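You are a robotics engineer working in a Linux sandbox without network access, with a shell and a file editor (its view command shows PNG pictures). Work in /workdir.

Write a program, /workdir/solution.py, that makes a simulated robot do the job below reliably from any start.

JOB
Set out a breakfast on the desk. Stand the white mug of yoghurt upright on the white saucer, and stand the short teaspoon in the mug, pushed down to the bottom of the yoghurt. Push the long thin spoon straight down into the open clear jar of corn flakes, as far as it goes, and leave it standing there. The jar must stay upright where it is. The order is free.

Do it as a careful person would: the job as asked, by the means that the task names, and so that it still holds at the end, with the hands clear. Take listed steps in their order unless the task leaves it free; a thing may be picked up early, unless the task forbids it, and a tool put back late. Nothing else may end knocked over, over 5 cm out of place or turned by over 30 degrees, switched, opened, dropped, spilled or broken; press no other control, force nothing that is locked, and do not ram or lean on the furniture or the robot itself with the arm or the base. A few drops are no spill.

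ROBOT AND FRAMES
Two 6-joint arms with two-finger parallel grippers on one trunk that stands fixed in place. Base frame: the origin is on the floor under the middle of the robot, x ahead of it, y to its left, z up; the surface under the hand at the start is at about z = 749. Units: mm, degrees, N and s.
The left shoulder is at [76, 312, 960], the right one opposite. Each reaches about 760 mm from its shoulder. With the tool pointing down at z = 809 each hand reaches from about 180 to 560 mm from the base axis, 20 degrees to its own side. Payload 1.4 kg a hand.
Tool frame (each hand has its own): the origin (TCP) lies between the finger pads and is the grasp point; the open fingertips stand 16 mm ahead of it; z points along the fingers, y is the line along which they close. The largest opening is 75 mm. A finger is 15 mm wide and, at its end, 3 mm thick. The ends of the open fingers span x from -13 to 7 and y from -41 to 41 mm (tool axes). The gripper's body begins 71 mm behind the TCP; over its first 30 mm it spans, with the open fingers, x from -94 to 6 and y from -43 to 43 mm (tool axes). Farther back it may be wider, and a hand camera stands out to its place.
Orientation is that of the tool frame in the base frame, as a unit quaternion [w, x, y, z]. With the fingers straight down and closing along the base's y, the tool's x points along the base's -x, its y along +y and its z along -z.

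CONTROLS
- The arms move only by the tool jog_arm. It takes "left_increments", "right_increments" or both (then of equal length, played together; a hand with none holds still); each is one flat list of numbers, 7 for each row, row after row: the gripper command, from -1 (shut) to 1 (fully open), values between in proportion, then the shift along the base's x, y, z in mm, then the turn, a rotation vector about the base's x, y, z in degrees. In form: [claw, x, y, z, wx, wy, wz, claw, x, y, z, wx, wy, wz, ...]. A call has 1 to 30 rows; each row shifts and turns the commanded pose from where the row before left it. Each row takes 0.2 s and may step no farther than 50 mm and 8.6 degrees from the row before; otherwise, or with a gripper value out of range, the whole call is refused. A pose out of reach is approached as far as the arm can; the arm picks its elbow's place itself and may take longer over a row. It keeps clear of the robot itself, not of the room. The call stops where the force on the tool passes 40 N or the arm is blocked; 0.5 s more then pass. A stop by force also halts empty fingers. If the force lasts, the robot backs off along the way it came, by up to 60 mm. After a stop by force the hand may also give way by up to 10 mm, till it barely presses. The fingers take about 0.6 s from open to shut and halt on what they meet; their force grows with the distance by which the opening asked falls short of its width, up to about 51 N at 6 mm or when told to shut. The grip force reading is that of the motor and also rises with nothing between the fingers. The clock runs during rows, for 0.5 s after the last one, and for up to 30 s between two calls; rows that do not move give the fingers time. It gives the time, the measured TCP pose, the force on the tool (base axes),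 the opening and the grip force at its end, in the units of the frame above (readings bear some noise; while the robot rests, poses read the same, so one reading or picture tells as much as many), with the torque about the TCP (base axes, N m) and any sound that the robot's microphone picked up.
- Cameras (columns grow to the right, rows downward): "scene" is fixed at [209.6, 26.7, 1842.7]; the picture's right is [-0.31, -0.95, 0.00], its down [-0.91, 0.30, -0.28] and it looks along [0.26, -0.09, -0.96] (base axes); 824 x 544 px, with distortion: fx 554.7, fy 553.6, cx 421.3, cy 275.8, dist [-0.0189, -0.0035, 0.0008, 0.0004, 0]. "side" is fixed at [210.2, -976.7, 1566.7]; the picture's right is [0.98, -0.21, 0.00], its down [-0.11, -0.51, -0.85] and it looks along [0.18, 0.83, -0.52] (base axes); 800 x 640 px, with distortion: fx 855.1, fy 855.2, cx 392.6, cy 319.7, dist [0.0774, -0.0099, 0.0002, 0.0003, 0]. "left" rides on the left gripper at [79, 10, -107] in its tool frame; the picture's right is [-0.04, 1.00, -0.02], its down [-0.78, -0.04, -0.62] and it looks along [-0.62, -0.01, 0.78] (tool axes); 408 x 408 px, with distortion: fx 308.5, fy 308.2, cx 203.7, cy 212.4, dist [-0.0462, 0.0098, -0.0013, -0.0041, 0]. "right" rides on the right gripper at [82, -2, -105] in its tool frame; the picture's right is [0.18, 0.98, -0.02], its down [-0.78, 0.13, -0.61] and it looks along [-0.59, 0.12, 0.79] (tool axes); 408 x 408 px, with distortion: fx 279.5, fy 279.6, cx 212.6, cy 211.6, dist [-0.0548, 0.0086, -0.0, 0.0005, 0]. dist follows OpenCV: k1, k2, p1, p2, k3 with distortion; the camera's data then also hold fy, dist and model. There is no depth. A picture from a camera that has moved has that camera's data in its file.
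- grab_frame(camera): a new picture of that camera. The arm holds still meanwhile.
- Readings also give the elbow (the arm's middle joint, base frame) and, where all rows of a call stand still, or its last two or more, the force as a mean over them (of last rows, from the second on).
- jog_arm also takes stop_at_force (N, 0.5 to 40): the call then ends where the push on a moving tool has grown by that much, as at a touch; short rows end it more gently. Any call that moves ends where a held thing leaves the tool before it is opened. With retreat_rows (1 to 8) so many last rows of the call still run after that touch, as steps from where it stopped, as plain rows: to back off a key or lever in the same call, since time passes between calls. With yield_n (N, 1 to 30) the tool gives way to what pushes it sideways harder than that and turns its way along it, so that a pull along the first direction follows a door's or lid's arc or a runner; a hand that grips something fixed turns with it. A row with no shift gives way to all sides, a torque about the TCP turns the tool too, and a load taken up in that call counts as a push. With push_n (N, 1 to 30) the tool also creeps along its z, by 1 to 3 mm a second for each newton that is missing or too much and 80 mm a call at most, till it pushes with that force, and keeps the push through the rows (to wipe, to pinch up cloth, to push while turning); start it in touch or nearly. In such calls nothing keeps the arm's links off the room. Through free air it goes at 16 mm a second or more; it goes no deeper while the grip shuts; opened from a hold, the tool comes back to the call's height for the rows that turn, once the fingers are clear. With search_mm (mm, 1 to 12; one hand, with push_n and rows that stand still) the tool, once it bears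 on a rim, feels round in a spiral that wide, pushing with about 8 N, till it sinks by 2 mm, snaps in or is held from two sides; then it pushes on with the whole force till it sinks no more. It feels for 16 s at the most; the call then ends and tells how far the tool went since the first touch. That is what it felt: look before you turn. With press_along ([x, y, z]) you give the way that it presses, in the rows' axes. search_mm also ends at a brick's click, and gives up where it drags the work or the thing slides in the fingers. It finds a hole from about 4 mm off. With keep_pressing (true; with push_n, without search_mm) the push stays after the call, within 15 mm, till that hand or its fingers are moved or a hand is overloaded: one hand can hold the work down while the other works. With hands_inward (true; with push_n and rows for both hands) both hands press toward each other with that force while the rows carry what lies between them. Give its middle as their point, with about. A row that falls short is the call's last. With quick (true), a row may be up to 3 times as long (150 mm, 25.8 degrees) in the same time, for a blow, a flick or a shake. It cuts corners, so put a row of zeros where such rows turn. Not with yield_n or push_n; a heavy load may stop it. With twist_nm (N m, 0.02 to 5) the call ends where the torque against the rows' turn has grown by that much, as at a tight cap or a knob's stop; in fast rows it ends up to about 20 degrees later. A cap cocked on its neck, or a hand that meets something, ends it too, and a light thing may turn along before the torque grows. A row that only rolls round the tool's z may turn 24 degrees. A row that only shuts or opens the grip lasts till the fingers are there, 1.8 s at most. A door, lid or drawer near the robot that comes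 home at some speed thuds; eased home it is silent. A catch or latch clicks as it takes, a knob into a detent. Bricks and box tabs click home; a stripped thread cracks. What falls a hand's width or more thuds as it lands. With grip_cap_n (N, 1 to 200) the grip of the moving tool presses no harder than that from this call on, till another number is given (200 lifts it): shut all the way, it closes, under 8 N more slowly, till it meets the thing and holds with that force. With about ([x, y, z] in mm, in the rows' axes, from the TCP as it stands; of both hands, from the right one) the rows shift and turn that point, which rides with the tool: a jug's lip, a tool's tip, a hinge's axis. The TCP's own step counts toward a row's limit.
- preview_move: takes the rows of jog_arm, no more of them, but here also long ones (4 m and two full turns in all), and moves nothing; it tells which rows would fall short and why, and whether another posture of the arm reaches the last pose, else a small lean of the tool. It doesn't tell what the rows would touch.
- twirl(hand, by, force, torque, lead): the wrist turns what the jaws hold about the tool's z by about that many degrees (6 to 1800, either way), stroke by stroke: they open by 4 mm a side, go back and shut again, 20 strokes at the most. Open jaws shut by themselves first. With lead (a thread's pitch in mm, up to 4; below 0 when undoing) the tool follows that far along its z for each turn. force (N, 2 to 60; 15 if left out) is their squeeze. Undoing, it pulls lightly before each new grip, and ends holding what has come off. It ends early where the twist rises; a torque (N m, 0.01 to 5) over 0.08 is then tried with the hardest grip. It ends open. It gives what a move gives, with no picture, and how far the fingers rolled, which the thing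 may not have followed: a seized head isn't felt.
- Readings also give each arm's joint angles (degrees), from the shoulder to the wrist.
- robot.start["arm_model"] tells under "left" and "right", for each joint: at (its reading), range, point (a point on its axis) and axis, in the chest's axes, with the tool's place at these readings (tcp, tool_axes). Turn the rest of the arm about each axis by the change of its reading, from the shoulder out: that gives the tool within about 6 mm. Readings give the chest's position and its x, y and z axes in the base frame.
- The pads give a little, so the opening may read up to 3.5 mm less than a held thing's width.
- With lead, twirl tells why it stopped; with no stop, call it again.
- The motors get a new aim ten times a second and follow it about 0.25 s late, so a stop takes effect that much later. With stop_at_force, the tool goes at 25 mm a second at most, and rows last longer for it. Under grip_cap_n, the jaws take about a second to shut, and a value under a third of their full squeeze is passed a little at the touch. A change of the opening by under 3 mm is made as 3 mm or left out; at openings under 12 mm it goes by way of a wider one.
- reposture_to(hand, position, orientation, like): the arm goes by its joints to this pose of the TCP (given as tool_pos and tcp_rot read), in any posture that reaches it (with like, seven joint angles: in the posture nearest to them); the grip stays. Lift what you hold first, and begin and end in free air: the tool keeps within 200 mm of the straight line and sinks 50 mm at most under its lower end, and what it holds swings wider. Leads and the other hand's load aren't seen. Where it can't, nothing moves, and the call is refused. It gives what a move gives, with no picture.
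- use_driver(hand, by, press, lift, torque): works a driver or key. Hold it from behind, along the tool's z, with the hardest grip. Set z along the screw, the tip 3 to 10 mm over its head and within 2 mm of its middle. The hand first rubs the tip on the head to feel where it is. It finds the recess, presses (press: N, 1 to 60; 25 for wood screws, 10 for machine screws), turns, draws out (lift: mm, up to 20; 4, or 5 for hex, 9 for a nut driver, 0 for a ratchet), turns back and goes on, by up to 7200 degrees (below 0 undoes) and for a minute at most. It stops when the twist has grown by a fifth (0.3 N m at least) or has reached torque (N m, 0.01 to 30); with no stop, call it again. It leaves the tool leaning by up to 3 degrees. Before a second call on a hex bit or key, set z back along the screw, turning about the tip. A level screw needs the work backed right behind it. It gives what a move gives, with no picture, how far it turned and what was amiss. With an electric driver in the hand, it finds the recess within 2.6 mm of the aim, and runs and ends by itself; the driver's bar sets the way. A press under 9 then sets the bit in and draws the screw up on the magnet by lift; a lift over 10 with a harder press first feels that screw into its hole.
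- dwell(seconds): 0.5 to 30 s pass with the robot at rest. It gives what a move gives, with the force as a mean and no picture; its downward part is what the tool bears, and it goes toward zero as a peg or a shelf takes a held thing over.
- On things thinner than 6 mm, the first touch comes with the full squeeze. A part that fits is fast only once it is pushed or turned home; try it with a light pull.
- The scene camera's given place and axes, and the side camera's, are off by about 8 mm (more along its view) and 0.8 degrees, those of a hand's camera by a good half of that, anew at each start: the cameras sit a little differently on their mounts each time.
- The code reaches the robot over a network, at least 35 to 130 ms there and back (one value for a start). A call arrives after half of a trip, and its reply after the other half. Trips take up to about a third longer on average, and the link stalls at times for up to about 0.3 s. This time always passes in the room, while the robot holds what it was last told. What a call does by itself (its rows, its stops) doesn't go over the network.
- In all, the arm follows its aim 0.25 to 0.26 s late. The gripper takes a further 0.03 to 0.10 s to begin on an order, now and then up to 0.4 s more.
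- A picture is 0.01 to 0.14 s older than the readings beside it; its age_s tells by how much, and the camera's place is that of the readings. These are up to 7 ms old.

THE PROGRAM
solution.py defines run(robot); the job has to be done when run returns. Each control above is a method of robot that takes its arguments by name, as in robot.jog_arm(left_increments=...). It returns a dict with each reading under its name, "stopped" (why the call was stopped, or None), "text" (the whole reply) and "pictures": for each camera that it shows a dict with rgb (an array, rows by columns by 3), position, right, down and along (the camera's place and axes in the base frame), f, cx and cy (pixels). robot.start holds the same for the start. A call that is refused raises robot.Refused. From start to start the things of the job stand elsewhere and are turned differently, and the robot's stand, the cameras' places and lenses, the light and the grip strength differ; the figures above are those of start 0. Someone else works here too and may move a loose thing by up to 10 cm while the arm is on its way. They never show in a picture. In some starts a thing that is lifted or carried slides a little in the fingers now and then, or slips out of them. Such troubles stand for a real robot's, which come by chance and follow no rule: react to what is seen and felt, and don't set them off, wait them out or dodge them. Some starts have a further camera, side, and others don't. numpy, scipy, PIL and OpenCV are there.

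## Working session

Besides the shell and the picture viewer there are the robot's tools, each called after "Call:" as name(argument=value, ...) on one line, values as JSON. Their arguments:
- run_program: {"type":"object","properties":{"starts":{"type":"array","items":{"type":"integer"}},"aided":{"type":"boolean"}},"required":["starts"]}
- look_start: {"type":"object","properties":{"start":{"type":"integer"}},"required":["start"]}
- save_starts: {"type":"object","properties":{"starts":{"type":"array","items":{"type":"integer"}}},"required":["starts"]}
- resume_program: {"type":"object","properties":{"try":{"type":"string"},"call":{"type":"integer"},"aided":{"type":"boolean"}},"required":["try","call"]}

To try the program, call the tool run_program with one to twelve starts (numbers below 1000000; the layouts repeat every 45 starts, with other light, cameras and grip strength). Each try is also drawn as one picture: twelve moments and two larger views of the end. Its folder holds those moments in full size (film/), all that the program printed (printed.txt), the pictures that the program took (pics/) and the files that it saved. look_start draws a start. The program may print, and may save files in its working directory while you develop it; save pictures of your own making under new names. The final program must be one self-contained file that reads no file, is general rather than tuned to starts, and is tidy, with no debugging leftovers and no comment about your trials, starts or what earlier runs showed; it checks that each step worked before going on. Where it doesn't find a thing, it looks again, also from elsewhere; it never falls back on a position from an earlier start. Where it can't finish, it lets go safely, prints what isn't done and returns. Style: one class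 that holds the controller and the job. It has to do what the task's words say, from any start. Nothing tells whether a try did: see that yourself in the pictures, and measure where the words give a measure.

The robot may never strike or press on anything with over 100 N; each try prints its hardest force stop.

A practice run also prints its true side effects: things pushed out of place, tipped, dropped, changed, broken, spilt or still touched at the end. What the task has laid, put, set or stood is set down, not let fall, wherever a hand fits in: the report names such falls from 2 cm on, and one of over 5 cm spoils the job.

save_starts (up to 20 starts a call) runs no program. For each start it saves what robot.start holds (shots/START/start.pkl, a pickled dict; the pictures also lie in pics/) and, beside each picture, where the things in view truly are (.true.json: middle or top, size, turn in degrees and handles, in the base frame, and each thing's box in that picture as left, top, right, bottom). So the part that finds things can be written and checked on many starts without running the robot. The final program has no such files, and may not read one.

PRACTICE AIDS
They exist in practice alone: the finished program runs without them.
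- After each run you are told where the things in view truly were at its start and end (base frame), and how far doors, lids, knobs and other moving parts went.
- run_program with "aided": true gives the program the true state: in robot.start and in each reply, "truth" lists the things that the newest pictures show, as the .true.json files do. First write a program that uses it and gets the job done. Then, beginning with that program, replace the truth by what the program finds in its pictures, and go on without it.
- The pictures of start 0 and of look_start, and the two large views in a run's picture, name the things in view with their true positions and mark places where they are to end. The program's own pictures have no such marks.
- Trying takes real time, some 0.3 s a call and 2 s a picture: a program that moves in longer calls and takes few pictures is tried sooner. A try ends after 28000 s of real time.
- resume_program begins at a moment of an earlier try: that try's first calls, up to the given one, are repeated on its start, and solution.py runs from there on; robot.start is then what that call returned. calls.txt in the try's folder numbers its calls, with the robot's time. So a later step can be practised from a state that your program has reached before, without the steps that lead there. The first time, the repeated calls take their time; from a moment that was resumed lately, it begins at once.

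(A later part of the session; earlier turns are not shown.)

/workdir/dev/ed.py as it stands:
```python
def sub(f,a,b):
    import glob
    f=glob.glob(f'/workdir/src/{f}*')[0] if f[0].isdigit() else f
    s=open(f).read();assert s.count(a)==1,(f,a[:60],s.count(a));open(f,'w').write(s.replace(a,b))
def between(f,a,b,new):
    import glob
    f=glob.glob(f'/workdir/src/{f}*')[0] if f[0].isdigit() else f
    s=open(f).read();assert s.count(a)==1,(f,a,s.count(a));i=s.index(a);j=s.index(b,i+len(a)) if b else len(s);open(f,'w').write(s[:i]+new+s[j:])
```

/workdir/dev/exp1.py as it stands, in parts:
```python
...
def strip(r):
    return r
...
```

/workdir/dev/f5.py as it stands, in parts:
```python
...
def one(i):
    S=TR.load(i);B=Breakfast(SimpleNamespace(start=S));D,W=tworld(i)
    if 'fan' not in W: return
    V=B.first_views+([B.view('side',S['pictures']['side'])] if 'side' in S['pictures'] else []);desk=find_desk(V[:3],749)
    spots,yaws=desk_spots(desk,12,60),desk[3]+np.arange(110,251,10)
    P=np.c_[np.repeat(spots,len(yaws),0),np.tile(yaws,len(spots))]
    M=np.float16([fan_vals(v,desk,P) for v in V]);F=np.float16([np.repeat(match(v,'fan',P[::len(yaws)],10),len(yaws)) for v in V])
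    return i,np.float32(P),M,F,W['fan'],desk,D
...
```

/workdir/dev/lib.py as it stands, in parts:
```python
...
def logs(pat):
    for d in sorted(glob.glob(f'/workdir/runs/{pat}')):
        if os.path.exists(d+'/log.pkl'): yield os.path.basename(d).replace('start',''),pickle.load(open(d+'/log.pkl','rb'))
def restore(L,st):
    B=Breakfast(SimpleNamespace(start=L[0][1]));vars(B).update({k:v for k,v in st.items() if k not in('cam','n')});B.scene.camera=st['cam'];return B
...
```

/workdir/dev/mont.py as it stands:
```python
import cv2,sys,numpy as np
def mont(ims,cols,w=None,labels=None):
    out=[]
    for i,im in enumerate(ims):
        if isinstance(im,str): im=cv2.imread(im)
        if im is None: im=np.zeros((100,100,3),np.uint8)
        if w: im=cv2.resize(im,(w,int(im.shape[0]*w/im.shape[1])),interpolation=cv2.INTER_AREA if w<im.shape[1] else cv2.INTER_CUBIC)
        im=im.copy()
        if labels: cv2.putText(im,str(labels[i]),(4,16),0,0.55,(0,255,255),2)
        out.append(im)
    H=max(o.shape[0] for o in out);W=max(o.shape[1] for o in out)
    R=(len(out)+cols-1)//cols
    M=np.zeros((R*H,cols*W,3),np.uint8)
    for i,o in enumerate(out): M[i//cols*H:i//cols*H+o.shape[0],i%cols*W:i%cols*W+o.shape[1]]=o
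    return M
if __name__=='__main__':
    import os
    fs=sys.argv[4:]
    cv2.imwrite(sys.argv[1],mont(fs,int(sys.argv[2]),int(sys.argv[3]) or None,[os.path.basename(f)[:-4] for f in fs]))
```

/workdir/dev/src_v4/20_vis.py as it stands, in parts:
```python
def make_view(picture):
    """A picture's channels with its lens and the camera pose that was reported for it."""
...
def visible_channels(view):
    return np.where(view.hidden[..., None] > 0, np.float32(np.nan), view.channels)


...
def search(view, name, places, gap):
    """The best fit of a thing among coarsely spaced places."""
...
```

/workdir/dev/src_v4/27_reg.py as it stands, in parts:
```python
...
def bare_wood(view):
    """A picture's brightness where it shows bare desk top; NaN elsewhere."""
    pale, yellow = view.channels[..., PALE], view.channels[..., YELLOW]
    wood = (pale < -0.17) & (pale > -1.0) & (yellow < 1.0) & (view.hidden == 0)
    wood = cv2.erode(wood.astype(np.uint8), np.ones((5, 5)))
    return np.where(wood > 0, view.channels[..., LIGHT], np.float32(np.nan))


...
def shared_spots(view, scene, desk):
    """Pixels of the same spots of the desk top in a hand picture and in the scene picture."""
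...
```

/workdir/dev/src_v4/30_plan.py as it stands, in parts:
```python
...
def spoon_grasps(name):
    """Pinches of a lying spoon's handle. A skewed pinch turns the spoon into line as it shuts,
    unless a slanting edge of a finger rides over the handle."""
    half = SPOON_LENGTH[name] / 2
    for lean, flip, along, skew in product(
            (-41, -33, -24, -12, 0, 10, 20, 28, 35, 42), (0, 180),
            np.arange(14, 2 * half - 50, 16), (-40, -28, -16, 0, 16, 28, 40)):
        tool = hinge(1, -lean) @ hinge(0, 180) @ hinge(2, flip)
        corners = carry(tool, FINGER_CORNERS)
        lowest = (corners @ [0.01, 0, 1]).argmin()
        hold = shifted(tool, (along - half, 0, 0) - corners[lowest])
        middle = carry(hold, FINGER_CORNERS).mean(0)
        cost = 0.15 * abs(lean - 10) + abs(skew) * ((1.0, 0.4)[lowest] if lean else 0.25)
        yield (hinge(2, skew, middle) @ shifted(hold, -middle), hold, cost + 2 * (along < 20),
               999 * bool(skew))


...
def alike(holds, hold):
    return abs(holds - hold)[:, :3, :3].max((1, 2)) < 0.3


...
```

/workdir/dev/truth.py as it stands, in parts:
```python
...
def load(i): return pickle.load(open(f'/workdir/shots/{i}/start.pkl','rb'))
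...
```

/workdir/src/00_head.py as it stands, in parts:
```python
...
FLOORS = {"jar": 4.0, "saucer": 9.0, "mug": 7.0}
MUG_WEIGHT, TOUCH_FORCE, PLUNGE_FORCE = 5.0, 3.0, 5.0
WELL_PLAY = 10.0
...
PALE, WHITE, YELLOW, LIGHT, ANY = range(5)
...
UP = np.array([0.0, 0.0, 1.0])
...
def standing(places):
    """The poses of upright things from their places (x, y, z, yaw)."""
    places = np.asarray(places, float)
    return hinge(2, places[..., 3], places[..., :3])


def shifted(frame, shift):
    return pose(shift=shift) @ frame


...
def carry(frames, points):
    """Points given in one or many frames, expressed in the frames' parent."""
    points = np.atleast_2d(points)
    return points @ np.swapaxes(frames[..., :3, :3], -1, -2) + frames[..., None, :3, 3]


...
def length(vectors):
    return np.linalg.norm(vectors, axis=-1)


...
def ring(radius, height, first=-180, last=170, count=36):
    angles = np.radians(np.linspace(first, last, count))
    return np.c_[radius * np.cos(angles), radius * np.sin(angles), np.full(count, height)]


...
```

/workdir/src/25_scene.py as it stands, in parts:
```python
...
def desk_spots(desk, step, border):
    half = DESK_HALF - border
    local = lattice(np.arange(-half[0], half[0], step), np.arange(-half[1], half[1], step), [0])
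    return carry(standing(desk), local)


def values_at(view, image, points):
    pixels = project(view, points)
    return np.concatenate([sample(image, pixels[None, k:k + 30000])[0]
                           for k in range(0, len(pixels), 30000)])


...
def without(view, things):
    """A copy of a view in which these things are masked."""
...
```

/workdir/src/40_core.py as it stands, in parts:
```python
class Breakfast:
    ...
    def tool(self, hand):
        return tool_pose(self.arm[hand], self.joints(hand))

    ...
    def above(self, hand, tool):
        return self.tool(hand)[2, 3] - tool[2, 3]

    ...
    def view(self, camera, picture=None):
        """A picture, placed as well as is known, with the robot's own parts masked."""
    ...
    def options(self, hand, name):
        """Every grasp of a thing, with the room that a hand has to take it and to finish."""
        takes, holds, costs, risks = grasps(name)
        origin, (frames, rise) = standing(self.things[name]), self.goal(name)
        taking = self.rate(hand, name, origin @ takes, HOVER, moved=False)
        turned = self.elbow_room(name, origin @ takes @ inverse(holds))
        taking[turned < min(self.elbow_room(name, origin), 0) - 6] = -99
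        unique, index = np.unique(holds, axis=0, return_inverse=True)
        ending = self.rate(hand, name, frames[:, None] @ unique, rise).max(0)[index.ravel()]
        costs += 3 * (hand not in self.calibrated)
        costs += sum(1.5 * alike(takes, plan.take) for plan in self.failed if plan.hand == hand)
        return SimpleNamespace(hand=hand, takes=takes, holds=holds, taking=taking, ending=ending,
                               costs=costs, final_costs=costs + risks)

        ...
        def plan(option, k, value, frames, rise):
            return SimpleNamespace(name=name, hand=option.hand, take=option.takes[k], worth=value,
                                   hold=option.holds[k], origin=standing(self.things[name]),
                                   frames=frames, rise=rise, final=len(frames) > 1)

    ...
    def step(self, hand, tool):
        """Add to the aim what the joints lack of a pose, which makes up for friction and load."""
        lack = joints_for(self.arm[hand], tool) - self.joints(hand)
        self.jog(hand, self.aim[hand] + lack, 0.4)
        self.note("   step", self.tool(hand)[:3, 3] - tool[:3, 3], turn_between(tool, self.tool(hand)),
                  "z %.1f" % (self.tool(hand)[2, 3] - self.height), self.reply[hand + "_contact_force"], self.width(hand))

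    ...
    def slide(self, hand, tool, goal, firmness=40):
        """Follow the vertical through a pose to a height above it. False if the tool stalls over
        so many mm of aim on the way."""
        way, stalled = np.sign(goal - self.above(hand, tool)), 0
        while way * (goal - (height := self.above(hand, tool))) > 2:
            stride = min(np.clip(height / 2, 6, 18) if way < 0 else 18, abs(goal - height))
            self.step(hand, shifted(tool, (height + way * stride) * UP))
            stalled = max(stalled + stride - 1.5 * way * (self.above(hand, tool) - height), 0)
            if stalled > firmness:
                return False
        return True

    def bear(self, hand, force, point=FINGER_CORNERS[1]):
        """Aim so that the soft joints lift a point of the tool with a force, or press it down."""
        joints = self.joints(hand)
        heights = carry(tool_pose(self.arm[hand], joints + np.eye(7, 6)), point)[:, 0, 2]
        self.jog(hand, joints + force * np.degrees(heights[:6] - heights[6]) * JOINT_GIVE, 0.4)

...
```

```bash
cd /workdir/dev; cat lg.sh show.py; sh lg.sh 31 1029 0 72 | cut -c1-260; echo; sh lg.sh 31 43 70 100 | cut -c1-200
```

```text
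awk -F'[][ ]' -v a=$3 -v b=$4 '$2>=a && $2<=b' /workdir/runs/$(printf %03d $1)_start$2/log.txt | grep -v "survey\|^Taking" | sed 's/  */ /g; s/\[ /[/g' | cut -c1-${5:-150}
from lib import *
# show.py run cols width call...
d=glob.glob(f'/workdir/runs/{int(sys.argv[1]):03d}_*')
d=[x for x in d if len(d)==1 or x.endswith('start'+os.environ.get('S',''))][0]
L=pickle.load(open(d+'/log.pkl','rb'));W=int(sys.argv[3]);ims=[];lab=[]
by={st['n']:(k,r,st) for k,r,st in L[1:]}
for a in sys.argv[4:]:
    n,*name=a.split(':');n=str(min(by,key=lambda m:abs(m-int(n)-.1)));k,r,st=by[int(n)];p=r['pictures'][k];im=p['rgb'][...,::-1].copy()
    if k in SIDE: im=im[::-1,::-1]
    elif name:
        v=make_view(p);nm={'long':'long spoon'}.get(name[0],name[0]);R=int(name[1]) if len(name)>1 else 100 if k=='scene' else 150
        X=np.array(st['reply'][nm+'_tool_pos'])-50*UP if nm in SIDE else st['things'][nm][:3]+100*UP
        u=project(v,X).astype(int)+400;im=np.pad(im,((400,400),(400,400),(0,0)))[u[1]-R:u[1]+R,u[0]-R:u[0]+R]
    ims.append(im);lab.append(n+' '+k)
cv2.imwrite('/workdir/dev/m1.png',mont(ims,int(sys.argv[2]),W,lab))
[3 16s] mug off saucer 235.09
[3 16s] plan long spoon left True 15.75 [0.5 -0. -0.9] [-79.3 0. 17.4]
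[24 62s] mug off saucer 234.68
[24 62s] plan long spoon left True 15.75 [0.5 -0. -0.9] [-79.3 0. 17.4]
[45 108s] mug off saucer 236.55
[45 108s] plan long spoon left True 16.35 [0.5 -0. -0.9] [-79.3 0. 17.4]
[48 122s] step [-1. 0.5 0. ] [0.1 0.2 0.1] z 57.5 [-0.2, -0.3, 0.5] 43.9
[49 122s] confirm jar 16 0.68
[49 122s] confirm saucer 72 0.96
[49 122s] confirm mug 43 0.91
[50 122s] close look long spoon [3.4 1.2 0. -0.5] 0.9 1.0
[51 124s] step [-1.2 1.7 0.3] [0.6 0.6 0.4] z 39.8 [-1.1, -0.6, 1.4] 43.9
[52 126s] step [0.6 -0.3 0.4] [-0.2 -0.3 -0.1] z 29.0 [0.4, -1.1, 1.5] 43.9
[53 127s] step [-0.4 -0.1 -1.4] [-0.1 -0.2 -0.1] z 21.7 [-0.7, 0.5, 0.7] 43.9
[54 128s] step [-1.9 0.2 1.8] [-0.1 0.4 -0.1] z 17.5 [-3.4, 0.4, 8.0] 43.7
[55 129s] step [-1.8 0.3 5.4] [-0. 0.5 0.1] z 16.9 [-8.6, 3.5, 20.9] 43.6
[56 130s] step [-3.7 1. 3.2] [0.3 1. 0. ] z 14.1 [-13.1, 6.3, 30.6] 43.4
[57 131s] TROUBLE stopped in row 3 (left hand): the force on the tool passed its limit at 50 N (the readings are from after the stop); the commanded p
[60 140s] mug off saucer 236.43
[60 140s] plan long spoon left True 15.02 [0.5 -0. -0.9] [-79.3 0. 17.4]
[63 155s] step [-3.4 2.3 -3.8] [0.3 0.6 0.2] z 53.6 [-0.8, 1.1, -0.9] 43.9
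[64 156s] step [-4.4 2.3 -3.2] [0.5 0.8 0.2] z 54.3 [-1.7, 1.0, -2.1] 43.9
[65 157s] step [-0.6 0.1 0.2] [0.1 0. 0.1] z 57.6 [-2.3, 1.5, -2.3] 43.9
[66 157s] confirm jar 17 0.68
[66 157s] confirm saucer 72 0.96
[66 157s] confirm mug 43 0.91
[67 157s] close look long spoon [3.5 -0.3 0. -0.7] 0.89 1.0
[68 158s] step [3.8 -1.2 3.7] [-0.3 -0.5 0.2] z 43.3 [-1.5, 0.1, 1.6] 43.9
[69 160s] step [1.6 -1.7 1.3] [-0.2 -0.4 -0.1] z 31.6 [-0.9, 0.5, 2.0] 43.9
[70 161s] step [0.8 -1.3 -0.2] [-0.1 -0.1 -0.1] z 27.2 [0.1, -0.2, 3.1] 43.9
[71 162s] step [0.4 -0.6 0.8] [-0.1 -0.1 -0. ] z 22.0 [-0.8, -0.2, 1.8] 43.9
[72 163s] step [-0.6 0.5 1.4] [0. -0.1 -0.1] z 17.4 [-1.8, -0.3, 7.8] 43.9

[71 165s] mug off saucer 252.99
[71 165s] plan long spoon left True 6.5 [0.7 -0. -0.7] [-95. 0. 20.6]
[74 178s] confirm mug 56 0.9
[74 178s] confirm jar 49 0.94
[74 178s] confirm saucer 72 0.99
[75 178s] close look long spoon [-1.9 -2.2 0. -0.5] 0.94 0.65
[76 179s] step [0.3 0.5 1. ] [-0.2 0.4 0.3] z 44.7 [-2.1, 0.0, 1.6] 44.0
[77 180s] step [-0.8 0.1 -0.3] [-0.2 0.3 -0. ] z 32.3 [-2.7, -0.4, 1.9] 44.0
[78 182s] step [-0.6 -0.7 0.3] [-0.1 0.4 -0.2] z 26.6 [-2.3, -0.3, 3.4] 44.0
[79 182s] step [0.5 -0.5 5.6] [-0. 0.4 0.1] z 26.2 [-2.7, -0.7, 5.0] 44.0
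[80 183s] step [1.6 0.2 5.7] [-0.1 0.2 0.3] z 25.9 [-2.7, 0.2, 10.7] 44.0
[81 184s] down 5.23
[82 186s] TROUBLE the long spoon is not in the fingers
[83 188s] step [-0.1 1.4 -10.6] [0.7 -0.1 -0.3] z 32.0 [2.6, 1.7, -2.6] 0.0
[84 189s] step [-1.6 1. -2.6] [0.6 0.4 -0.2] z 47.4 [2.1, 0.3, -3.3] 0.0
[85 190s] step [-1.3 0.9 -0.9] [0.5 -0. -0.2] z 63.7 [0.6, 0.3, -2.1] 0.0
[87 196s] mug off saucer 252.82
[87 196s] plan long spoon left True 4.5 [0.7 -0. -0.7] [-95. 0. 20.6]
[90 210s] step [1.1 0.2 0.3] [0.3 -0.3 0.3] z 60.9 [-1.3, 0.2, 1.2] 43.5
[91 210s] confirm mug 57 0.89
[91 210s] confirm jar 49 0.94
[91 210s] confirm saucer 72 0.99
[92 210s] close look long spoon [-2.4 -2.6 0. -0.5] 0.94 0.65
[93 211s] step [0.3 -0.3 -0.5] [-0.1 0.6 0.2] z 42.4 [-1.4, 0.3, 2.7] 43.5
[94 212s] step [0.4 -0.5 0.3] [-0.2 -0.1 -0.2] z 31.8 [-1.0, 0.2, 1.6] 43.5
[95 213s] step [-0.4 -0.1 1.2] [-0.2 0.2 -0.1] z 27.0 [-0.8, 0.4, 2.6] 43.5
[96 214s] step [-0.1 -0. 5.7] [-0.2 0.2 -0.1] z 26.7 [-2.4, 1.4, 6.0] 43.5
[97 215s] step [1.5 0.7 5.2] [-0.3 0.6 0.5] z 25.9 [2.0, 1.9, 9.0] 43.5
[98 216s] down 5.79
[99 218s] TROUBLE the long spoon is not in the fingers
[100 220s] step [-1.7 1.7 -12. ] [0.8 0.4 -0.2] z 31.0 [-0.3, -0.7, -1.6] 0.0
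```

```bash
cd /workdir/dev; export OMP_NUM_THREADS=1 OPENBLAS_NUM_THREADS=1; S=43 python3 show.py 31 3 520 71 74:long:130 75; cp m1.png m2.png;  S=1029 python3 show.py 31 6 260 3 7 10 13 16 19 22 28 31 34 37 40; python3 -c "
import cv2,numpy as np
cv2.imwrite('m1.png',np.vstack([cv2.imread('m2.png'),cv2.imread('m1.png')]))"; sh lg.sh 31 1029 72 78; grep survey ../runs/031_start1029/log.txt | cut -c1-250 | sed 's/  */ /g'; grep survey ../runs/031_start43/log.txt | cut -c1-250 | sed 's/  */ /g' | head -6
```

```text
[72 163s] step [-0.6 0.5 1.4] [0. -0.1 -0.1] z 17.4 [-1.8, -0.3, 7.8] 43.9
[73 164s] step [-0.4 0.6 5.4] [-0.1 -0. -0. ] z 16.9 [-8.1, 2.8, 19.2] 43.6
[74 165s] step [-1.8 0.2 4.4] [0. 0.4 0.3] z 15.3 [-10.8, 5.6, 29.3] 43.6
[75 167s] down -0.45
[76 169s] shut 10.6 59.9
[78 171s] step [-4.8 2.6 -7.7] [0.5 1.1 0.1] z 28.2 [-0.1, -0.5, -4.0] 10.6
[0 0s] survey 6.5s z 749.0 fan@[498.7 344.4 749. 140.8] saucer@[ 482.8 -132.2 749. 0. ] lid@[641.2 95. 749. 0. ] mug@[ 705.1 -208.3 749. -172. ] jar@[497.3 38.2 749. 0. ] long spoon@[324.2 114.1 749. -59.2] teaspoon@[353.7 -65.9 749
[3 16s] survey 9.3s z 749.0 fan[-5.4 -5.8] lid@[641.6 94.8 749. 0. ] saucer[-6.1 2. ] mug[-6.9 0.5] timer[-6.3 1.8] jar[-7.6 1. ] long spoon[-7.7 1.9] teaspoon[-7.1 1. ]
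[24 62s] survey 5.2s z 751.1 fan[-3.9 -9.9] lid@[642. 91.7 751.1 0. ] timer[-5.8 -1.4] saucer[-6.1 -1.4] mug[-7.1 -2.1] jar[-8.3 -1.9] long spoon[-7.9 -2.4] teaspoon[-7.1 -2.8]
[45 108s] survey 6.1s z 749.9 fan[-7.9 -8.4] lid@[638.8 92.1 749.9 0. ] timer[-8.5 -3.3] saucer[-8.8 -2.2] mug[-8. -3.4] jar[-10.3 -1.9] long spoon[-11.8 -0.7] teaspoon[-10.5 -3. ]
[60 140s] survey 7.9s z 749.9 fan[-6.3 -7.2] lid@[638.8 92. 749.9 0. ] timer[-8.6 -3.2] saucer[-8.7 -2.2] mug[-8. -3.3] jar[-10.4 -1.7] long spoon[-11.7 -1. ] teaspoon[-10.6 -3. ]
[119 234s] survey 7.5s z 749.9 fan[-10.2 -8.7] lid@[638.7 92.1 749.9 0. ] timer[-8.7 -3. ] jar[-10.4 -1.7] standing long spoon@[467.5 20.5 749.9 0. ] saucer[-8.7 -2.2] mug[-7.9 -3.4] teaspoon[-10.6 -2.8]
[140 287s] survey 7.4s z 749.9 fan[-6.3 -7.4] lid@[643.1 91.6 749.9 0. ] timer[-5.1 -4.1] jar[-10.4 -1.7] standing long spoon@[467.5 20.5 749.9 0. ] saucer[-5.1 -2.7] mug[-3.5 -4.6] teaspoon[-7. -3.3]
[189 359s] survey 5.8s z 749.9 fan[-9.7 -8.1] lid@[643.2 91.6 749.9 0. ] timer[-5.1 -4.4] jar[-10.4 -1.7] standing long spoon@[467.5 20.5 749.9 0. ] saucer[-5. -2.7] mug[-4.3 -4.3] teaspoon[-7.1 -3.3]
[228 420s] survey 7.4s z 749.9 fan[-5.1 -5.9] lid@[643.7 91.7 749.9 0. ] timer[-4.8 -4.3] jar[-10.4 -1.7] saucer[-5.1 -2.7] standing long spoon@[467.5 20.5 749.9 0. ] mug[-1.8 -1.6] teaspoon[-6.9 -3.1]
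[273 497s] survey 6.5s z 749.9 fan[-10.5 -8. ] lid@[643.9 91.7 749.9 0. ] timer[-5.1 -4.3] jar[-10.4 -1.7] saucer[-5.2 -2.7] standing long spoon@[467.5 20.5 749.9 0. ] standing teaspoon@[ 463.7 -137.6 749.9 0. ] mug[2.8 0.3]
[0 0s] survey 6.6s z 749.0 fan@[562.3 310.4 749. 148.6] saucer@[ 477. -181.4 749. 0. ] lid@[619.3 112.1 749. 0. ] mug@[696.9 -58.3 749. -88. ] timer@[ 320.2 -237.9 749. 0. ] jar@[462.2 126.7 749. 0. ] long spoon@[ 350.6 212.9 749
[3 14s] survey 6.8s z 749.0 fan[ 1.6 -7.1] lid@[619.2 111.6 749. 0. ] timer[-0.5 3.7] saucer[-2. 1.5] mug[ 0.7 -2.8] jar[3.1 0.7] long spoon[4.7 2.9] teaspoon[1. 2.2]
[27 86s] survey 6.2s z 751.8 fan[-4.5 -9.5] lid@[618.1 107.9 751.8 0. ] timer[ 0.5 -5.6] saucer[ 0.2 -5. ] mug[ 2. -6.4] jar[ 1.1 -4.3] long spoon[ 1.7 -3.8] teaspoon[ 0.8 -5. ]
[65 147s] survey 5.4s z 751.8 fan[-3.9 -9.4] lid@[618.1 107.8 751.8 0. ] timer[ 0.5 -5.6] saucer[ 0.2 -5. ] mug[ 1.9 -6.3] jar[ 1.2 -4.4] long spoon[ 1.4 -3.5] teaspoon[ 0.8 -5. ]
[71 165s] survey 5.7s z 751.8 fan[-3.9 -9.5] lid@[618.1 107.8 751.8 0. ] timer[ 0.5 -5.6] saucer[ 0.1 -5. ] mug[ 2. -6.4] jar[ 1.2 -4.4] long spoon[ 2.1 -3.9] teaspoon[ 0.9 -4.9]
[87 196s] survey 5.3s z 751.8 fan[-4.4 -9.3] lid@[618. 107.9 751.8 0. ] timer[ 0.5 -5.6] saucer[ 0.2 -5. ] mug[ 1.9 -6.4] jar[ 1.3 -4.5] long spoon[ 2.2 -3.8] teaspoon[ 0.9 -4.8]
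```

View /workdir/dev/m1.png

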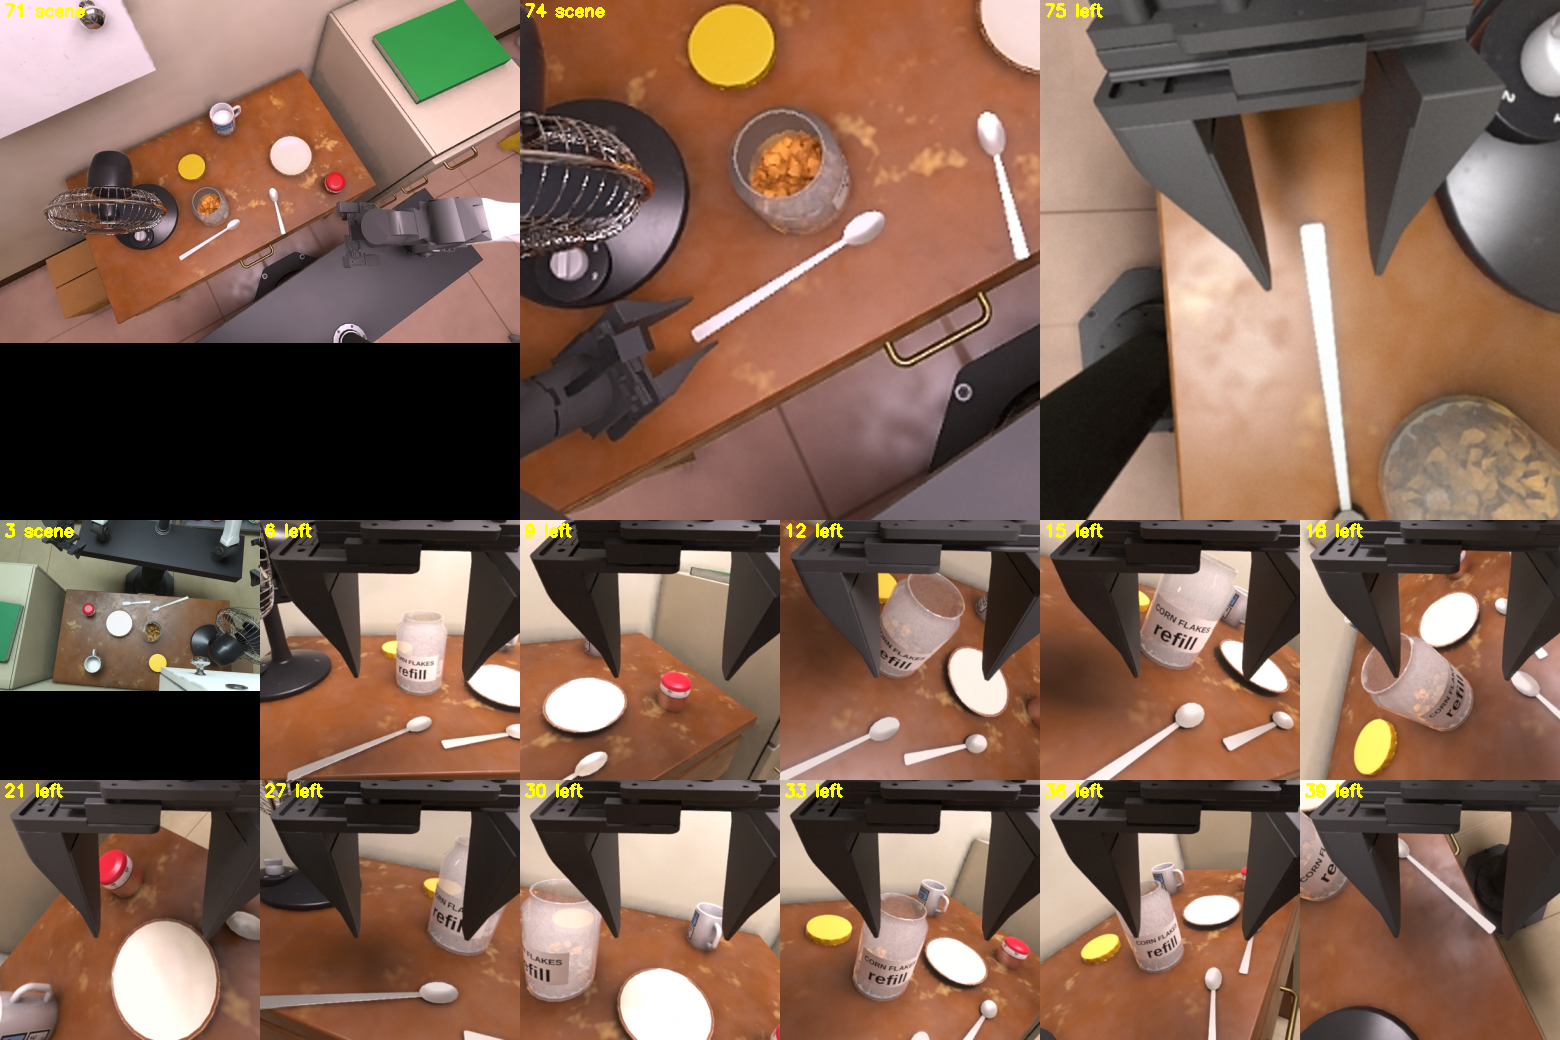

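```bash
cd /workdir/dev; cat > k1.py <<'E'
import re,glob,numpy as np
free=[];peak=[];G={}
for f in sorted(glob.glob('/workdir/runs/0[23]*/log.txt')):
    seq=[];plan=None
    for l in open(f):
        m=re.search(r'\[(\d+) .*step.* z ([-\d.]+) \[(.*?)\]',l)
        if ' plan ' in l: plan=re.sub(' +',' ',l.split('] ',1)[1].strip())
        if m: seq.append((float(m[2]),float(m[3].split(',')[2]),int(m[1])))
        elif re.search(r'\] (down|touch|bottom)',l) and len(seq)>1:
            z=seq[-1][0];peak.append((max(s[1] for s in seq),f.split('/')[3],seq[-1][2],l.split()[2]))
            free+=[(s[1],f.split('/')[3],s[2],round(s[0]-z),l.split()[2]) for s in seq if s[0]>z+5];seq=[]
            if 'down' in l and 'spoon' in plan:
                v=[float(x) for x in re.findall(r'-?\d+\.\d*',plan)];G.setdefault((v[1],v[3],v[6]),[]).append(float(l.split()[3]))
        elif 'close' in l or 'confirm' in l or 'shut' in l: seq=[]
print(np.percentile([x[0] for x in free],[50,90,99]),sorted(free)[-8:]);print(np.percentile([x[0] for x in peak],[10,50,90,99]),sorted(peak)[-8:])
for k in sorted(G): print(k,len(G[k]),np.percentile(G[k],[0,50,100]).round(1))
E
python3 k1.py
```

```text
[1.3 2.7 3.9] [(4.4, '020_start54', 97, 20, 'touch'), (4.5, '020_start58', 208, 8, 'touch'), (4.5, '025_start15', 96, 19, 'touch'), (4.5, '031_start1005', 216, 43, 'touch'), (4.5, '031_start1059', 230, 16, 'touch'), (4.6, '025_start53', 59, 14, 'touch'), (4.7, '031_start1053', 261, 10, 'touch'), (5.3, '027_start28', 274, 8, 'touch')]
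[ 1.92   5.7   11.88  18.972] [(16.5, '031_start38', 38, 'down'), (17.6, '025_start16', 57, 'down'), (17.8, '031_start44', 175, 'down'), (18.7, '027_start30', 167, 'down'), (19.1, '031_start38', 223, 'bottom'), (20.2, '027_start24', 35, 'down'), (20.8, '027_start29', 33, 'down'), (29.3, '031_start1029', 74, 'down')]
(-0.7, -0.8, 16.7) 2 [0.3 2.5 4.8]
(-0.6, -0.8, 16.7) 4 [0.1 0.9 1.4]
(-0.5, -0.8, 20.5) 1 [-1.1 -1.1 -1.1]
(-0.2, -1.0, 17.1) 2 [1.1 3.3 5.5]
(-0.2, -1.0, 18.4) 1 [1.8 1.8 1.8]
(0.0, -1.0, 16.0) 11 [-1.   2.8  6. ]
(0.2, -1.0, 17.0) 13 [0.6 1.8 5.1]
(0.2, -1.0, 18.0) 68 [-1.3  1.4  4.6]
(0.3, -0.9, 17.4) 4 [-0.1  1.9  5.4]
(0.3, -0.9, 19.5) 3 [-1.6  0.4  3.9]
(0.5, -0.9, 17.4) 3 [-0.4  0.7  3.4]
(0.5, -0.9, 20.2) 3 [-0.9 -0.1  0.3]
(0.6, -0.8, 17.1) 2 [1.5 2.4 3.3]
(0.6, -0.7, 16.6) 1 [2.5 2.5 2.5]
(0.7, -0.7, 20.6) 7 [5.2 6.8 7.2]
```

```bash
cd /workdir/dev; export OMP_NUM_THREADS=1 OPENBLAS_NUM_THREADS=1; sh lg.sh 31 1053 137 184 130; grep -o "^\[[0-9]* .*truth.*model" ../runs/031_start1053/log.txt | cut -c1-90 | sed -n 5,9p
```

```text
[137 258s] mug off saucer 219.59
[137 258s] plan mug right False 15.38 [0.7 0.4 -0.5] [-17.4 29.2 89.6]
[140 274s] step [0.3 -1.4 0.8] [0. -0.1 -0. ] z 130.4 [0.9, -0.6, 1.0] 43.9
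[141 274s] confirm mug 15 0.61
[141 274s] confirm saucer 66 0.96
[141 274s] confirm jar 25 0.85
[142 274s] close look mug [6.2 -3.2 0. 0. ] 0.46 0.9
[143 275s] step [-0.9 0.3 -0.4] [-0.1 0.2 0.1] z 112.0 [-2.8, -0.3, 2.2] 43.9
[144 277s] step [-1. 0.1 -1.6] [-0.1 0.5 0.1] z 99.2 [0.5, -0.9, 1.9] 43.9
[145 278s] step [-0.3 1.2 -0.5] [-0. -0.3 0.2] z 92.8 [0.9, 0.1, 1.0] 43.9
[146 279s] step [-0.8 0.5 -0.3] [-0.2 0. 0. ] z 89.3 [-3.8, -0.9, 1.4] 43.9
[146 279s] down -0.3
[147 281s] shut 13.3 58.7
[149 284s] step [-0.9 0.3 -10.8] [-0.3 0.5 -0. ] z 95.8 [8.4, 0.0, -7.9] 12.4
[150 285s] step [-1.5 0.2 -3.1] [0. 0.6 -0. ] z 103.4 [7.7, 0.7, -6.8] 6.1
[151 286s] step [-1.2 -1. -0.8] [-0. 0.4 -0. ] z 105.8 [-6.5, -1.1, -5.1] 5.8
[152 286s] truth right [748.0, -233.0, 807.0] -9.0 15 [744.0, 869.0] model [747.9 -240.6 806.2] [97. -24.3 -0.6]
[153 288s] step [-0.3 1.4 0.9] [-0. 0.6 0.3] z 107.5 [8.7, 1.6, -6.4] 5.8
[154 290s] step [-0. -0.3 0.3] [-0.2 -0.3 0.4] z 106.8 [7.7, 1.1, -6.3] 5.8
[155 291s] step [2.2 0.1 2.3] [0.3 -0.5 0.2] z 108.8 [7.6, 1.0, -6.5] 5.8
[156 293s] step [0.1 1. 0.4] [0.2 -0.3 0.1] z 107.0 [0.8, -0.5, -4.3] 5.8
[157 295s] step [1.8 0.8 2.4] [0.2 -0.6 0.2] z 109.0 [-0.6, -1.8, -5.5] 5.8
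[158 297s] step [3. 0.7 3. ] [0.3 -0.9 0.3] z 109.5 [5.8, 1.0, -5.9] 5.7
[159 299s] step [-0.6 2.2 -0.6] [0.4 0.2 0.3] z 106.0 [9.9, 2.5, -6.7] 5.7
[160 300s] step [0.2 0.5 -0.9] [0.1 -0.1 0.2] z 105.7 [-4.0, -2.7, -7.7] 5.7
[161 302s] step [1.5 2.3 2.9] [0.6 -0.7 0.5] z 109.5 [0.8, -1.1, -7.0] 5.7
[162 305s] step [3.4 1.4 9.1] [0.4 -1.3 0.2] z 115.7 [-3.9, -2.2, -6.4] 5.7
[163 306s] step [2.4 0.5 9.5] [0.2 -1.2 -0.1] z 116.1 [2.7, 0.9, -4.0] 5.7
[164 307s] step [-0.5 0.7 0.7] [-0.1 0.2 0. ] z 107.3 [-6.8, -2.4, -3.1] 5.7
[165 309s] step [2.9 2.2 0.8] [0.7 -0.7 0.4] z 107.4 [3.0, 1.5, -4.0] 5.7
[166 312s] step [3.5 3.3 -1. ] [0.3 -0.5 0.4] z 105.6 [-0.9, 0.1, -4.4] 5.7
[167 314s] step [2. 1.5 1.9] [0.4 -0.8 0.1] z 108.5 [-7.4, -2.7, -3.7] 5.7
[168 317s] step [4. 0.2 1.5] [0.3 -1.1 0.2] z 108.1 [-1.3, -0.2, -3.7] 5.7
[169 318s] step [0.5 -0.5 1.3] [0.1 -0.2 -0.1] z 107.9 [3.3, 2.9, -4.2] 5.7
[170 318s] truth right [536.0, -346.0, 811.0] -99.0 15 [749.0, 874.0] model [536.8 -340.8 808.2] [-26.1 -96.5 -0.3]
[171 319s] step [0.6 0.4 3.5] [0.2 -0.5 -0.2] z 103.1 [0.3, 0.1, -2.1] 5.7
[172 320s] step [-0.7 0. -0.3] [0. 0.3 -0.3] z 99.3 [-6.7, -2.0, -3.4] 5.7
[173 321s] step [0.7 -0.2 5.3] [-0.2 0.3 0.3] z 98.6 [0.0, 1.2, 0.0] 5.7
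[174 322s] step [0.8 0.7 5.9] [-0.6 0.1 0.4] z 98.5 [6.0, 3.6, 1.7] 5.7
[175 323s] step [0.9 0.8 5.9] [-0.9 -0.3 0.5] z 98.4 [5.2, 5.2, 2.6] 5.7
[176 324s] step [0.3 0.7 5.9] [-0.9 -0.4 0.1] z 98.3 [0.2, 1.8, 3.8] 5.7
[176 324s] bottom 8.72
[178 325s] truth right [535.0, -346.0, 804.0] -99.0 16 [741.0, 868.0] model [536.4 -339.3 798.8] [-25.4 -96.7 1.3]
[180 329s] step [-4. -1.4 -9.8] [-0.2 1.4 -0.1] z 107.0 [-4.2, -0.3, -2.0] 43.6
[181 330s] step [-0.2 -0.3 0.1] [0.1 0. -0.1] z 125.1 [8.6, 3.2, -0.9] 43.6
[182 331s] step [-0.1 -0.1 0.3] [0.2 -0.3 0.1] z 138.3 [8.4, 2.6, -2.1] 43.6
[106 217s]   truth scene [522.0, -9.0, 1020.0] -36.0 93 [912.0, 1128.0] model
[107 217s]   truth left [522.0, -9.0, 1020.0] -36.0 93 [912.0, 1128.0] model
[124 238s]   truth left [527.0, -11.0, 856.0] -38.0 94 [748.0, 964.0] model
[152 286s]   truth right [748.0, -233.0, 807.0] -9.0 15 [744.0, 869.0] model
[170 318s]   truth right [536.0, -346.0, 811.0] -99.0 15 [749.0, 874.0] model
```

```bash
cd /workdir/dev; export OMP_NUM_THREADS=1 OPENBLAS_NUM_THREADS=1; cat > k2.py <<'E'
from lib import *
import re
R=[]
for nm,L in logs('0[23]*'):
    by={st['n']:(k,r,st) for k,r,st in L[1:]};txt=open(f"/workdir/runs/{nm.replace('_','_start')}/log.txt").read()
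    for m in re.finditer(r'\[(\d+) \d+s\] close look mug \[(.*?)\] ([\d.]+)((?:.*\n){1,22})',txt):
        k,r,st=by[int(m[1])];d=np.array(m[2].split(),float);s=re.search(r'shut ([\d.]+)',m[4]);t=re.search(r'truth \w+ \[.*?\] \S+ (\d+)',m[4])
        if not s: continue
        B=restore(L,st);T=B.tool(k);f=np.cross(T[:3,1],UP);f*=np.sign(f@(T[:3,2]-0*T[:3,0]));f/=length(f);a=np.cross(UP,f);p=st['things']['mug'];a*=np.sign(a@(p[:3]-T[:3,3]))
        R.append((round(np.degrees(np.arccos(-T[2,2]))),round(d[:3]@f,1),round(d[:3]@a,1),float(s[1]),int(t[1]) if t else -1,nm,m[1]))
for r in sorted(R,key=lambda r:(r[0]>45,r[1])): print(*r,end=' | ')
E
python3 k2.py
```

```text
40 -11.0 -0.3 8.5 0 027_26 177 | 0 -8.6 -3.1 5.5 1 027_31 197 | 40 -8.3 -2.2 6.9 1 020_37 125 | 39 -8.2 -1.4 4.2 1 026_54 134 | 40 -5.8 -0.1 7.2 1 031_44 124 | 0 -5.5 -3.1 9.2 1 027_24 157 | 40 -5.5 -0.2 9.0 0 027_35 93 | 40 -4.8 0.6 8.2 1 027_26 153 | 20 -3.7 1.7 4.1 2 031_41 154 | 40 -3.1 3.3 5.5 1 031_28 169 | 20 -2.9 -3.7 8.4 1 031_43 195 | 0 -2.6 -4.0 9.6 1 026_21 204 | 40 -2.4 -2.3 5.3 0 020_54 128 | 20 -2.4 -3.1 4.3 2 027_33 156 | 40 -2.0 -2.4 8.6 0 020_25 246 | 0 -1.9 -0.7 6.7 1 027_27 205 | 20 -1.5 -2.3 5.8 1 031_28 193 | 40 -1.5 -1.1 8.7 1 031_38 191 | 0 -0.7 -1.2 8.1 0 031_40 163 | 20 -0.3 -2.2 3.9 0 020_58 138 | 20 0.2 -5.4 5.8 2 031_1029 194 | 0 0.5 -3.2 7.8 1 027_29 153 | 40 0.6 0.2 4.5 4 031_1059 120 | 40 1.1 -2.8 6.1 1 027_22 149 | 40 1.1 -5.0 5.9 1 031_1005 95 | 40 1.3 5.4 8.4 1 027_32 165 | 20 1.5 -5.4 8.2 1 027_36 175 | 20 2.7 -2.9 8.3 1 020_57 189 | 20 2.8 1.5 6.4 -1 020_23 190 | 40 2.8 -5.0 6.6 0 031_1005 116 | 20 2.9 2.9 7.6 4 031_1053 190 | 40 3.8 0.7 8.2 1 031_28 147 | 0 4.0 -4.3 6.5 1 027_24 137 | 40 6.5 -1.3 8.2 0 027_28 204 | 50 -11.4 -3.0 8.6 -1 027_36 111 | 57 -7.2 6.4 10.7 0 026_21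 148 | 57 -4.0 -9.0 11.7 1 020_25 191 | 58 -3.2 -1.0 11.6 0 027_29 103 | 50 -1.4 1.4 7.4 1 031_41 112 | 57 -0.7 2.1 8.6 4 027_27 141 | 50 -0.7 3.1 9.7 1 031_1029 147 | 57 0.5 2.9 12.7 3 031_43 129 | 63 1.4 -3.0 11.3 1 027_33 110 | 50 2.8 -2.4 9.2 1 031_43 153 | 57 4.0 2.5 10.7 0 020_57 139 | 50 4.6 6.7 9.7 1 027_24 87 | 57 5.1 4.8 13.3 15 031_1053 142 | 50 5.4 4.8 10.8 1 020_23 142 | 50 8.0 0.1 10.7 1 031_40 110 | 57 8.6 -5.3 11.3 1 020_58 90 | 57 8.8 5.1 12.2 1 027_31 149 | 50 11.9 7.9 8.1 -1 031_1059 86 | 
```

```bash
cd /workdir/dev; export OMP_NUM_THREADS=1 OPENBLAS_NUM_THREADS=1
cat > e.py <<'E'
from ed import *
between('40','''        """Follow the vertical through a pose to a height above it.''','    def bear(','''        """Follow the vertical through a pose to a height above it. False if the tool stalls over
        so many mm of aim on the way, or comes to press hard."""
        way, stalled = np.sign(goal - self.above(hand, tool)), 0
        while way * (goal - (height := self.above(hand, tool))) > 2:
            stride = min(np.clip(height / 2, 6, 18) if way < 0 else 18, abs(goal - height))
            self.step(hand, shifted(tool, (height + way * stride) * UP))
            stalled = max(stalled + stride - 1.5 * way * (self.above(hand, tool) - height), 0)
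            pressing = self.reply[hand + "_contact_force"][2] > HARD_FORCE
            if stalled > (3 if pressing else firmness):
                return False
        return True

''')
sub('00','MUG_WEIGHT, TOUCH_FORCE, PLUNGE_FORCE = 5.0, 3.0, 5.0','MUG_WEIGHT, TOUCH_FORCE, PLUNGE_FORCE, HARD_FORCE = 5.0, 3.0, 5.0, 14.0')
sub('40','costs += sum(1.5 * alike(takes, plan.take) for plan in self.failed if plan.hand == hand)','costs += 1.5 * sum(alike(takes, one.take) for one in self.failed if one.hand == hand) ** 2')
sub('30','''        hold = shifted(tool, (along''','''        if lowest == 0 and abs(lean) > 36:
            continue
        hold = shifted(tool, (along''')
E
python3 e.py
cat > k3.py <<'E'
from lib import *
O=pickle.load(open('v4.pkl','rb'));R=[]
for i,desk,T,_,th,hid in O:
    v=make_view(TR.load(i)['pictures']['scene']);v.hidden=hid;vv=without(v,th);s=desk_spots(desk,8,10)
    c=values_at(vv,visible_channels(vv),s);ok=np.isfinite(c[:,0]);w=np.isfinite(values_at(v,bare_wood(v),s))[ok].mean()
    g=np.nanmedian(values_at(v,v.channels,carry(standing(T['saucer']),ring(40,15))),0)
    R.append([i,w*100,*np.nanpercentile(c[:,0],[5,50,95])*100,g[0]*100,*np.nanpercentile(c[:,2],[50,95])*100])
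R=np.array(R);print(R[np.argsort(R[:,1])[:12]]);print(np.percentile(R,[0,10,50,90,100],axis=0))
E
python3 k3.py
```

```text
[[1029.    52.4  -31.7  -20.3    7.7    2.8   18.4   38.8]
 [1036.    60.4  -29.8  -22.2   -4.9    5.3   30.8   44.8]
 [1028.    60.9  -30.3  -22.5   -7.1   10.1   23.2   39.1]
 [   9.    64.3  -30.6  -23.3   -7.1   12.    30.    42.7]
 [1005.    75.4  -49.4  -30.1  -13.4    0.7    0.1   17. ]
 [  18.    78.1  -37.2  -29.7  -13.     3.2   34.6   52.2]
 [1007.    78.3  -45.7  -34.2  -12.9    5.1   15.6   28. ]
 [  28.    79.1  -42.7  -30.2  -14.5   -3.3    5.2   19.7]
 [1053.    80.2  -35.1  -27.1  -12.4    0.1   35.9   56.3]
 [1038.    81.5  -45.8  -33.2  -12.2    4.7   14.8   27. ]
 [  31.    81.6  -39.2  -32.2  -14.8    0.    40.8   58.8]
 [   5.    81.7  -34.6  -28.8  -10.9    2.    25.3   38. ]]
[[   0.    52.4  -69.   -60.7  -44.   -15.9    0.1   14. ]
 [  10.2   81.6  -57.7  -50.3  -34.1  -10.2   14.8   25.5]
 [1005.    94.8  -48.2  -39.3  -24.2   -1.4   28.9   42.5]
 [1048.8   96.5  -37.4  -30.3  -14.5    4.6   43.8   62.7]
 [1063.    97.7  -29.8  -20.3    7.7   12.    55.3   76.7]]
```

```bash
cd /workdir/dev; export OMP_NUM_THREADS=1 OPENBLAS_NUM_THREADS=1
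cat > k4.py <<'E'
import lib
from lib import *
old=lib.bare_wood
def mk(desk,share,blur):
    def bw(view):
        pale,yellow=(visible_channels(view)[...,k] for k in (PALE,YELLOW))
        typical=np.nanpercentile(np.r_[values_at(view,pale,desk_spots(desk,15,0)),-0.4],35)
        wood=(pale<share*typical)&(pale>-1.0)&(yellow<1.0)
        wood=cv2.erode(cv2.medianBlur(np.uint8(wood),blur),np.ones((5,5)))
        return np.where(wood>0,view.channels[...,LIGHT],np.float32(np.nan))
    return bw
def one(nm):
    (_,L),=logs(nm);out=[];sc=None
    for k,r,st in L[1:]:
        B=restore(L,st)
        if k=='scene': sc=B.view('scene',r['pictures'][k])
        elif k not in st['calibrated']:
            v=B.view(k,r['pictures'][k]);o=[]
            for f in (old,mk(B.desk,.4,1),mk(B.desk,.4,5),mk(B.desk,.25,3)):
                lib.bare_wood=f;s=shared_spots(v,sc,B.desk);o.append(len(s[0]) if s else 0)
            out.append(o)
    return nm,np.array(out)
from multiprocessing import Pool
for nm,o in Pool(2).map(one,[os.path.basename(d) for d in sorted(glob.glob('../runs/031*')+glob.glob('../runs/027*3[1-6]'))]): print(nm,len(o),(o>0).sum(0),o.sum(0))
E
time python3 k4.py
```

```text
027_start31 12 [10 11 11 11] [ 610  962  971 1007]
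027_start32 12 [12 12 12 12] [1438 1452 1443 1374]
027_start33 12 [10 11 11 10] [1586 1646 1654 1599]
027_start35 6 [6 6 6 6] [667 669 671 643]
027_start36 12 [11 11 10  9] [1053 1191 1172 1087]
031_start1005 6 [4 4 4 3] [212 224 227 197]
031_start1029 18 [11 15 15 13] [ 517 1131 1132 1016]
031_start1053 12 [11 12 12 12] [696 926 931 930]
031_start1059 6 [5 5 6 4] [679 688 716 596]
031_start28 12 [10 10 10 10] [524 608 611 592]
031_start38 6 [5 5 5 5] [290 304 305 290]
031_start40 12 [12 11 12 12] [1690 1639 1703 1679]
031_start41 12 [11 11 11 11] [1328 1344 1351 1350]
031_start43 12 [12 12 12 11] [1450 1454 1464 1350]
031_start44 18 [15 17 17 15] [1450 1639 1646 1519]
real	1m56.022s
user	3m36.028s
sys	0m0.724s
```

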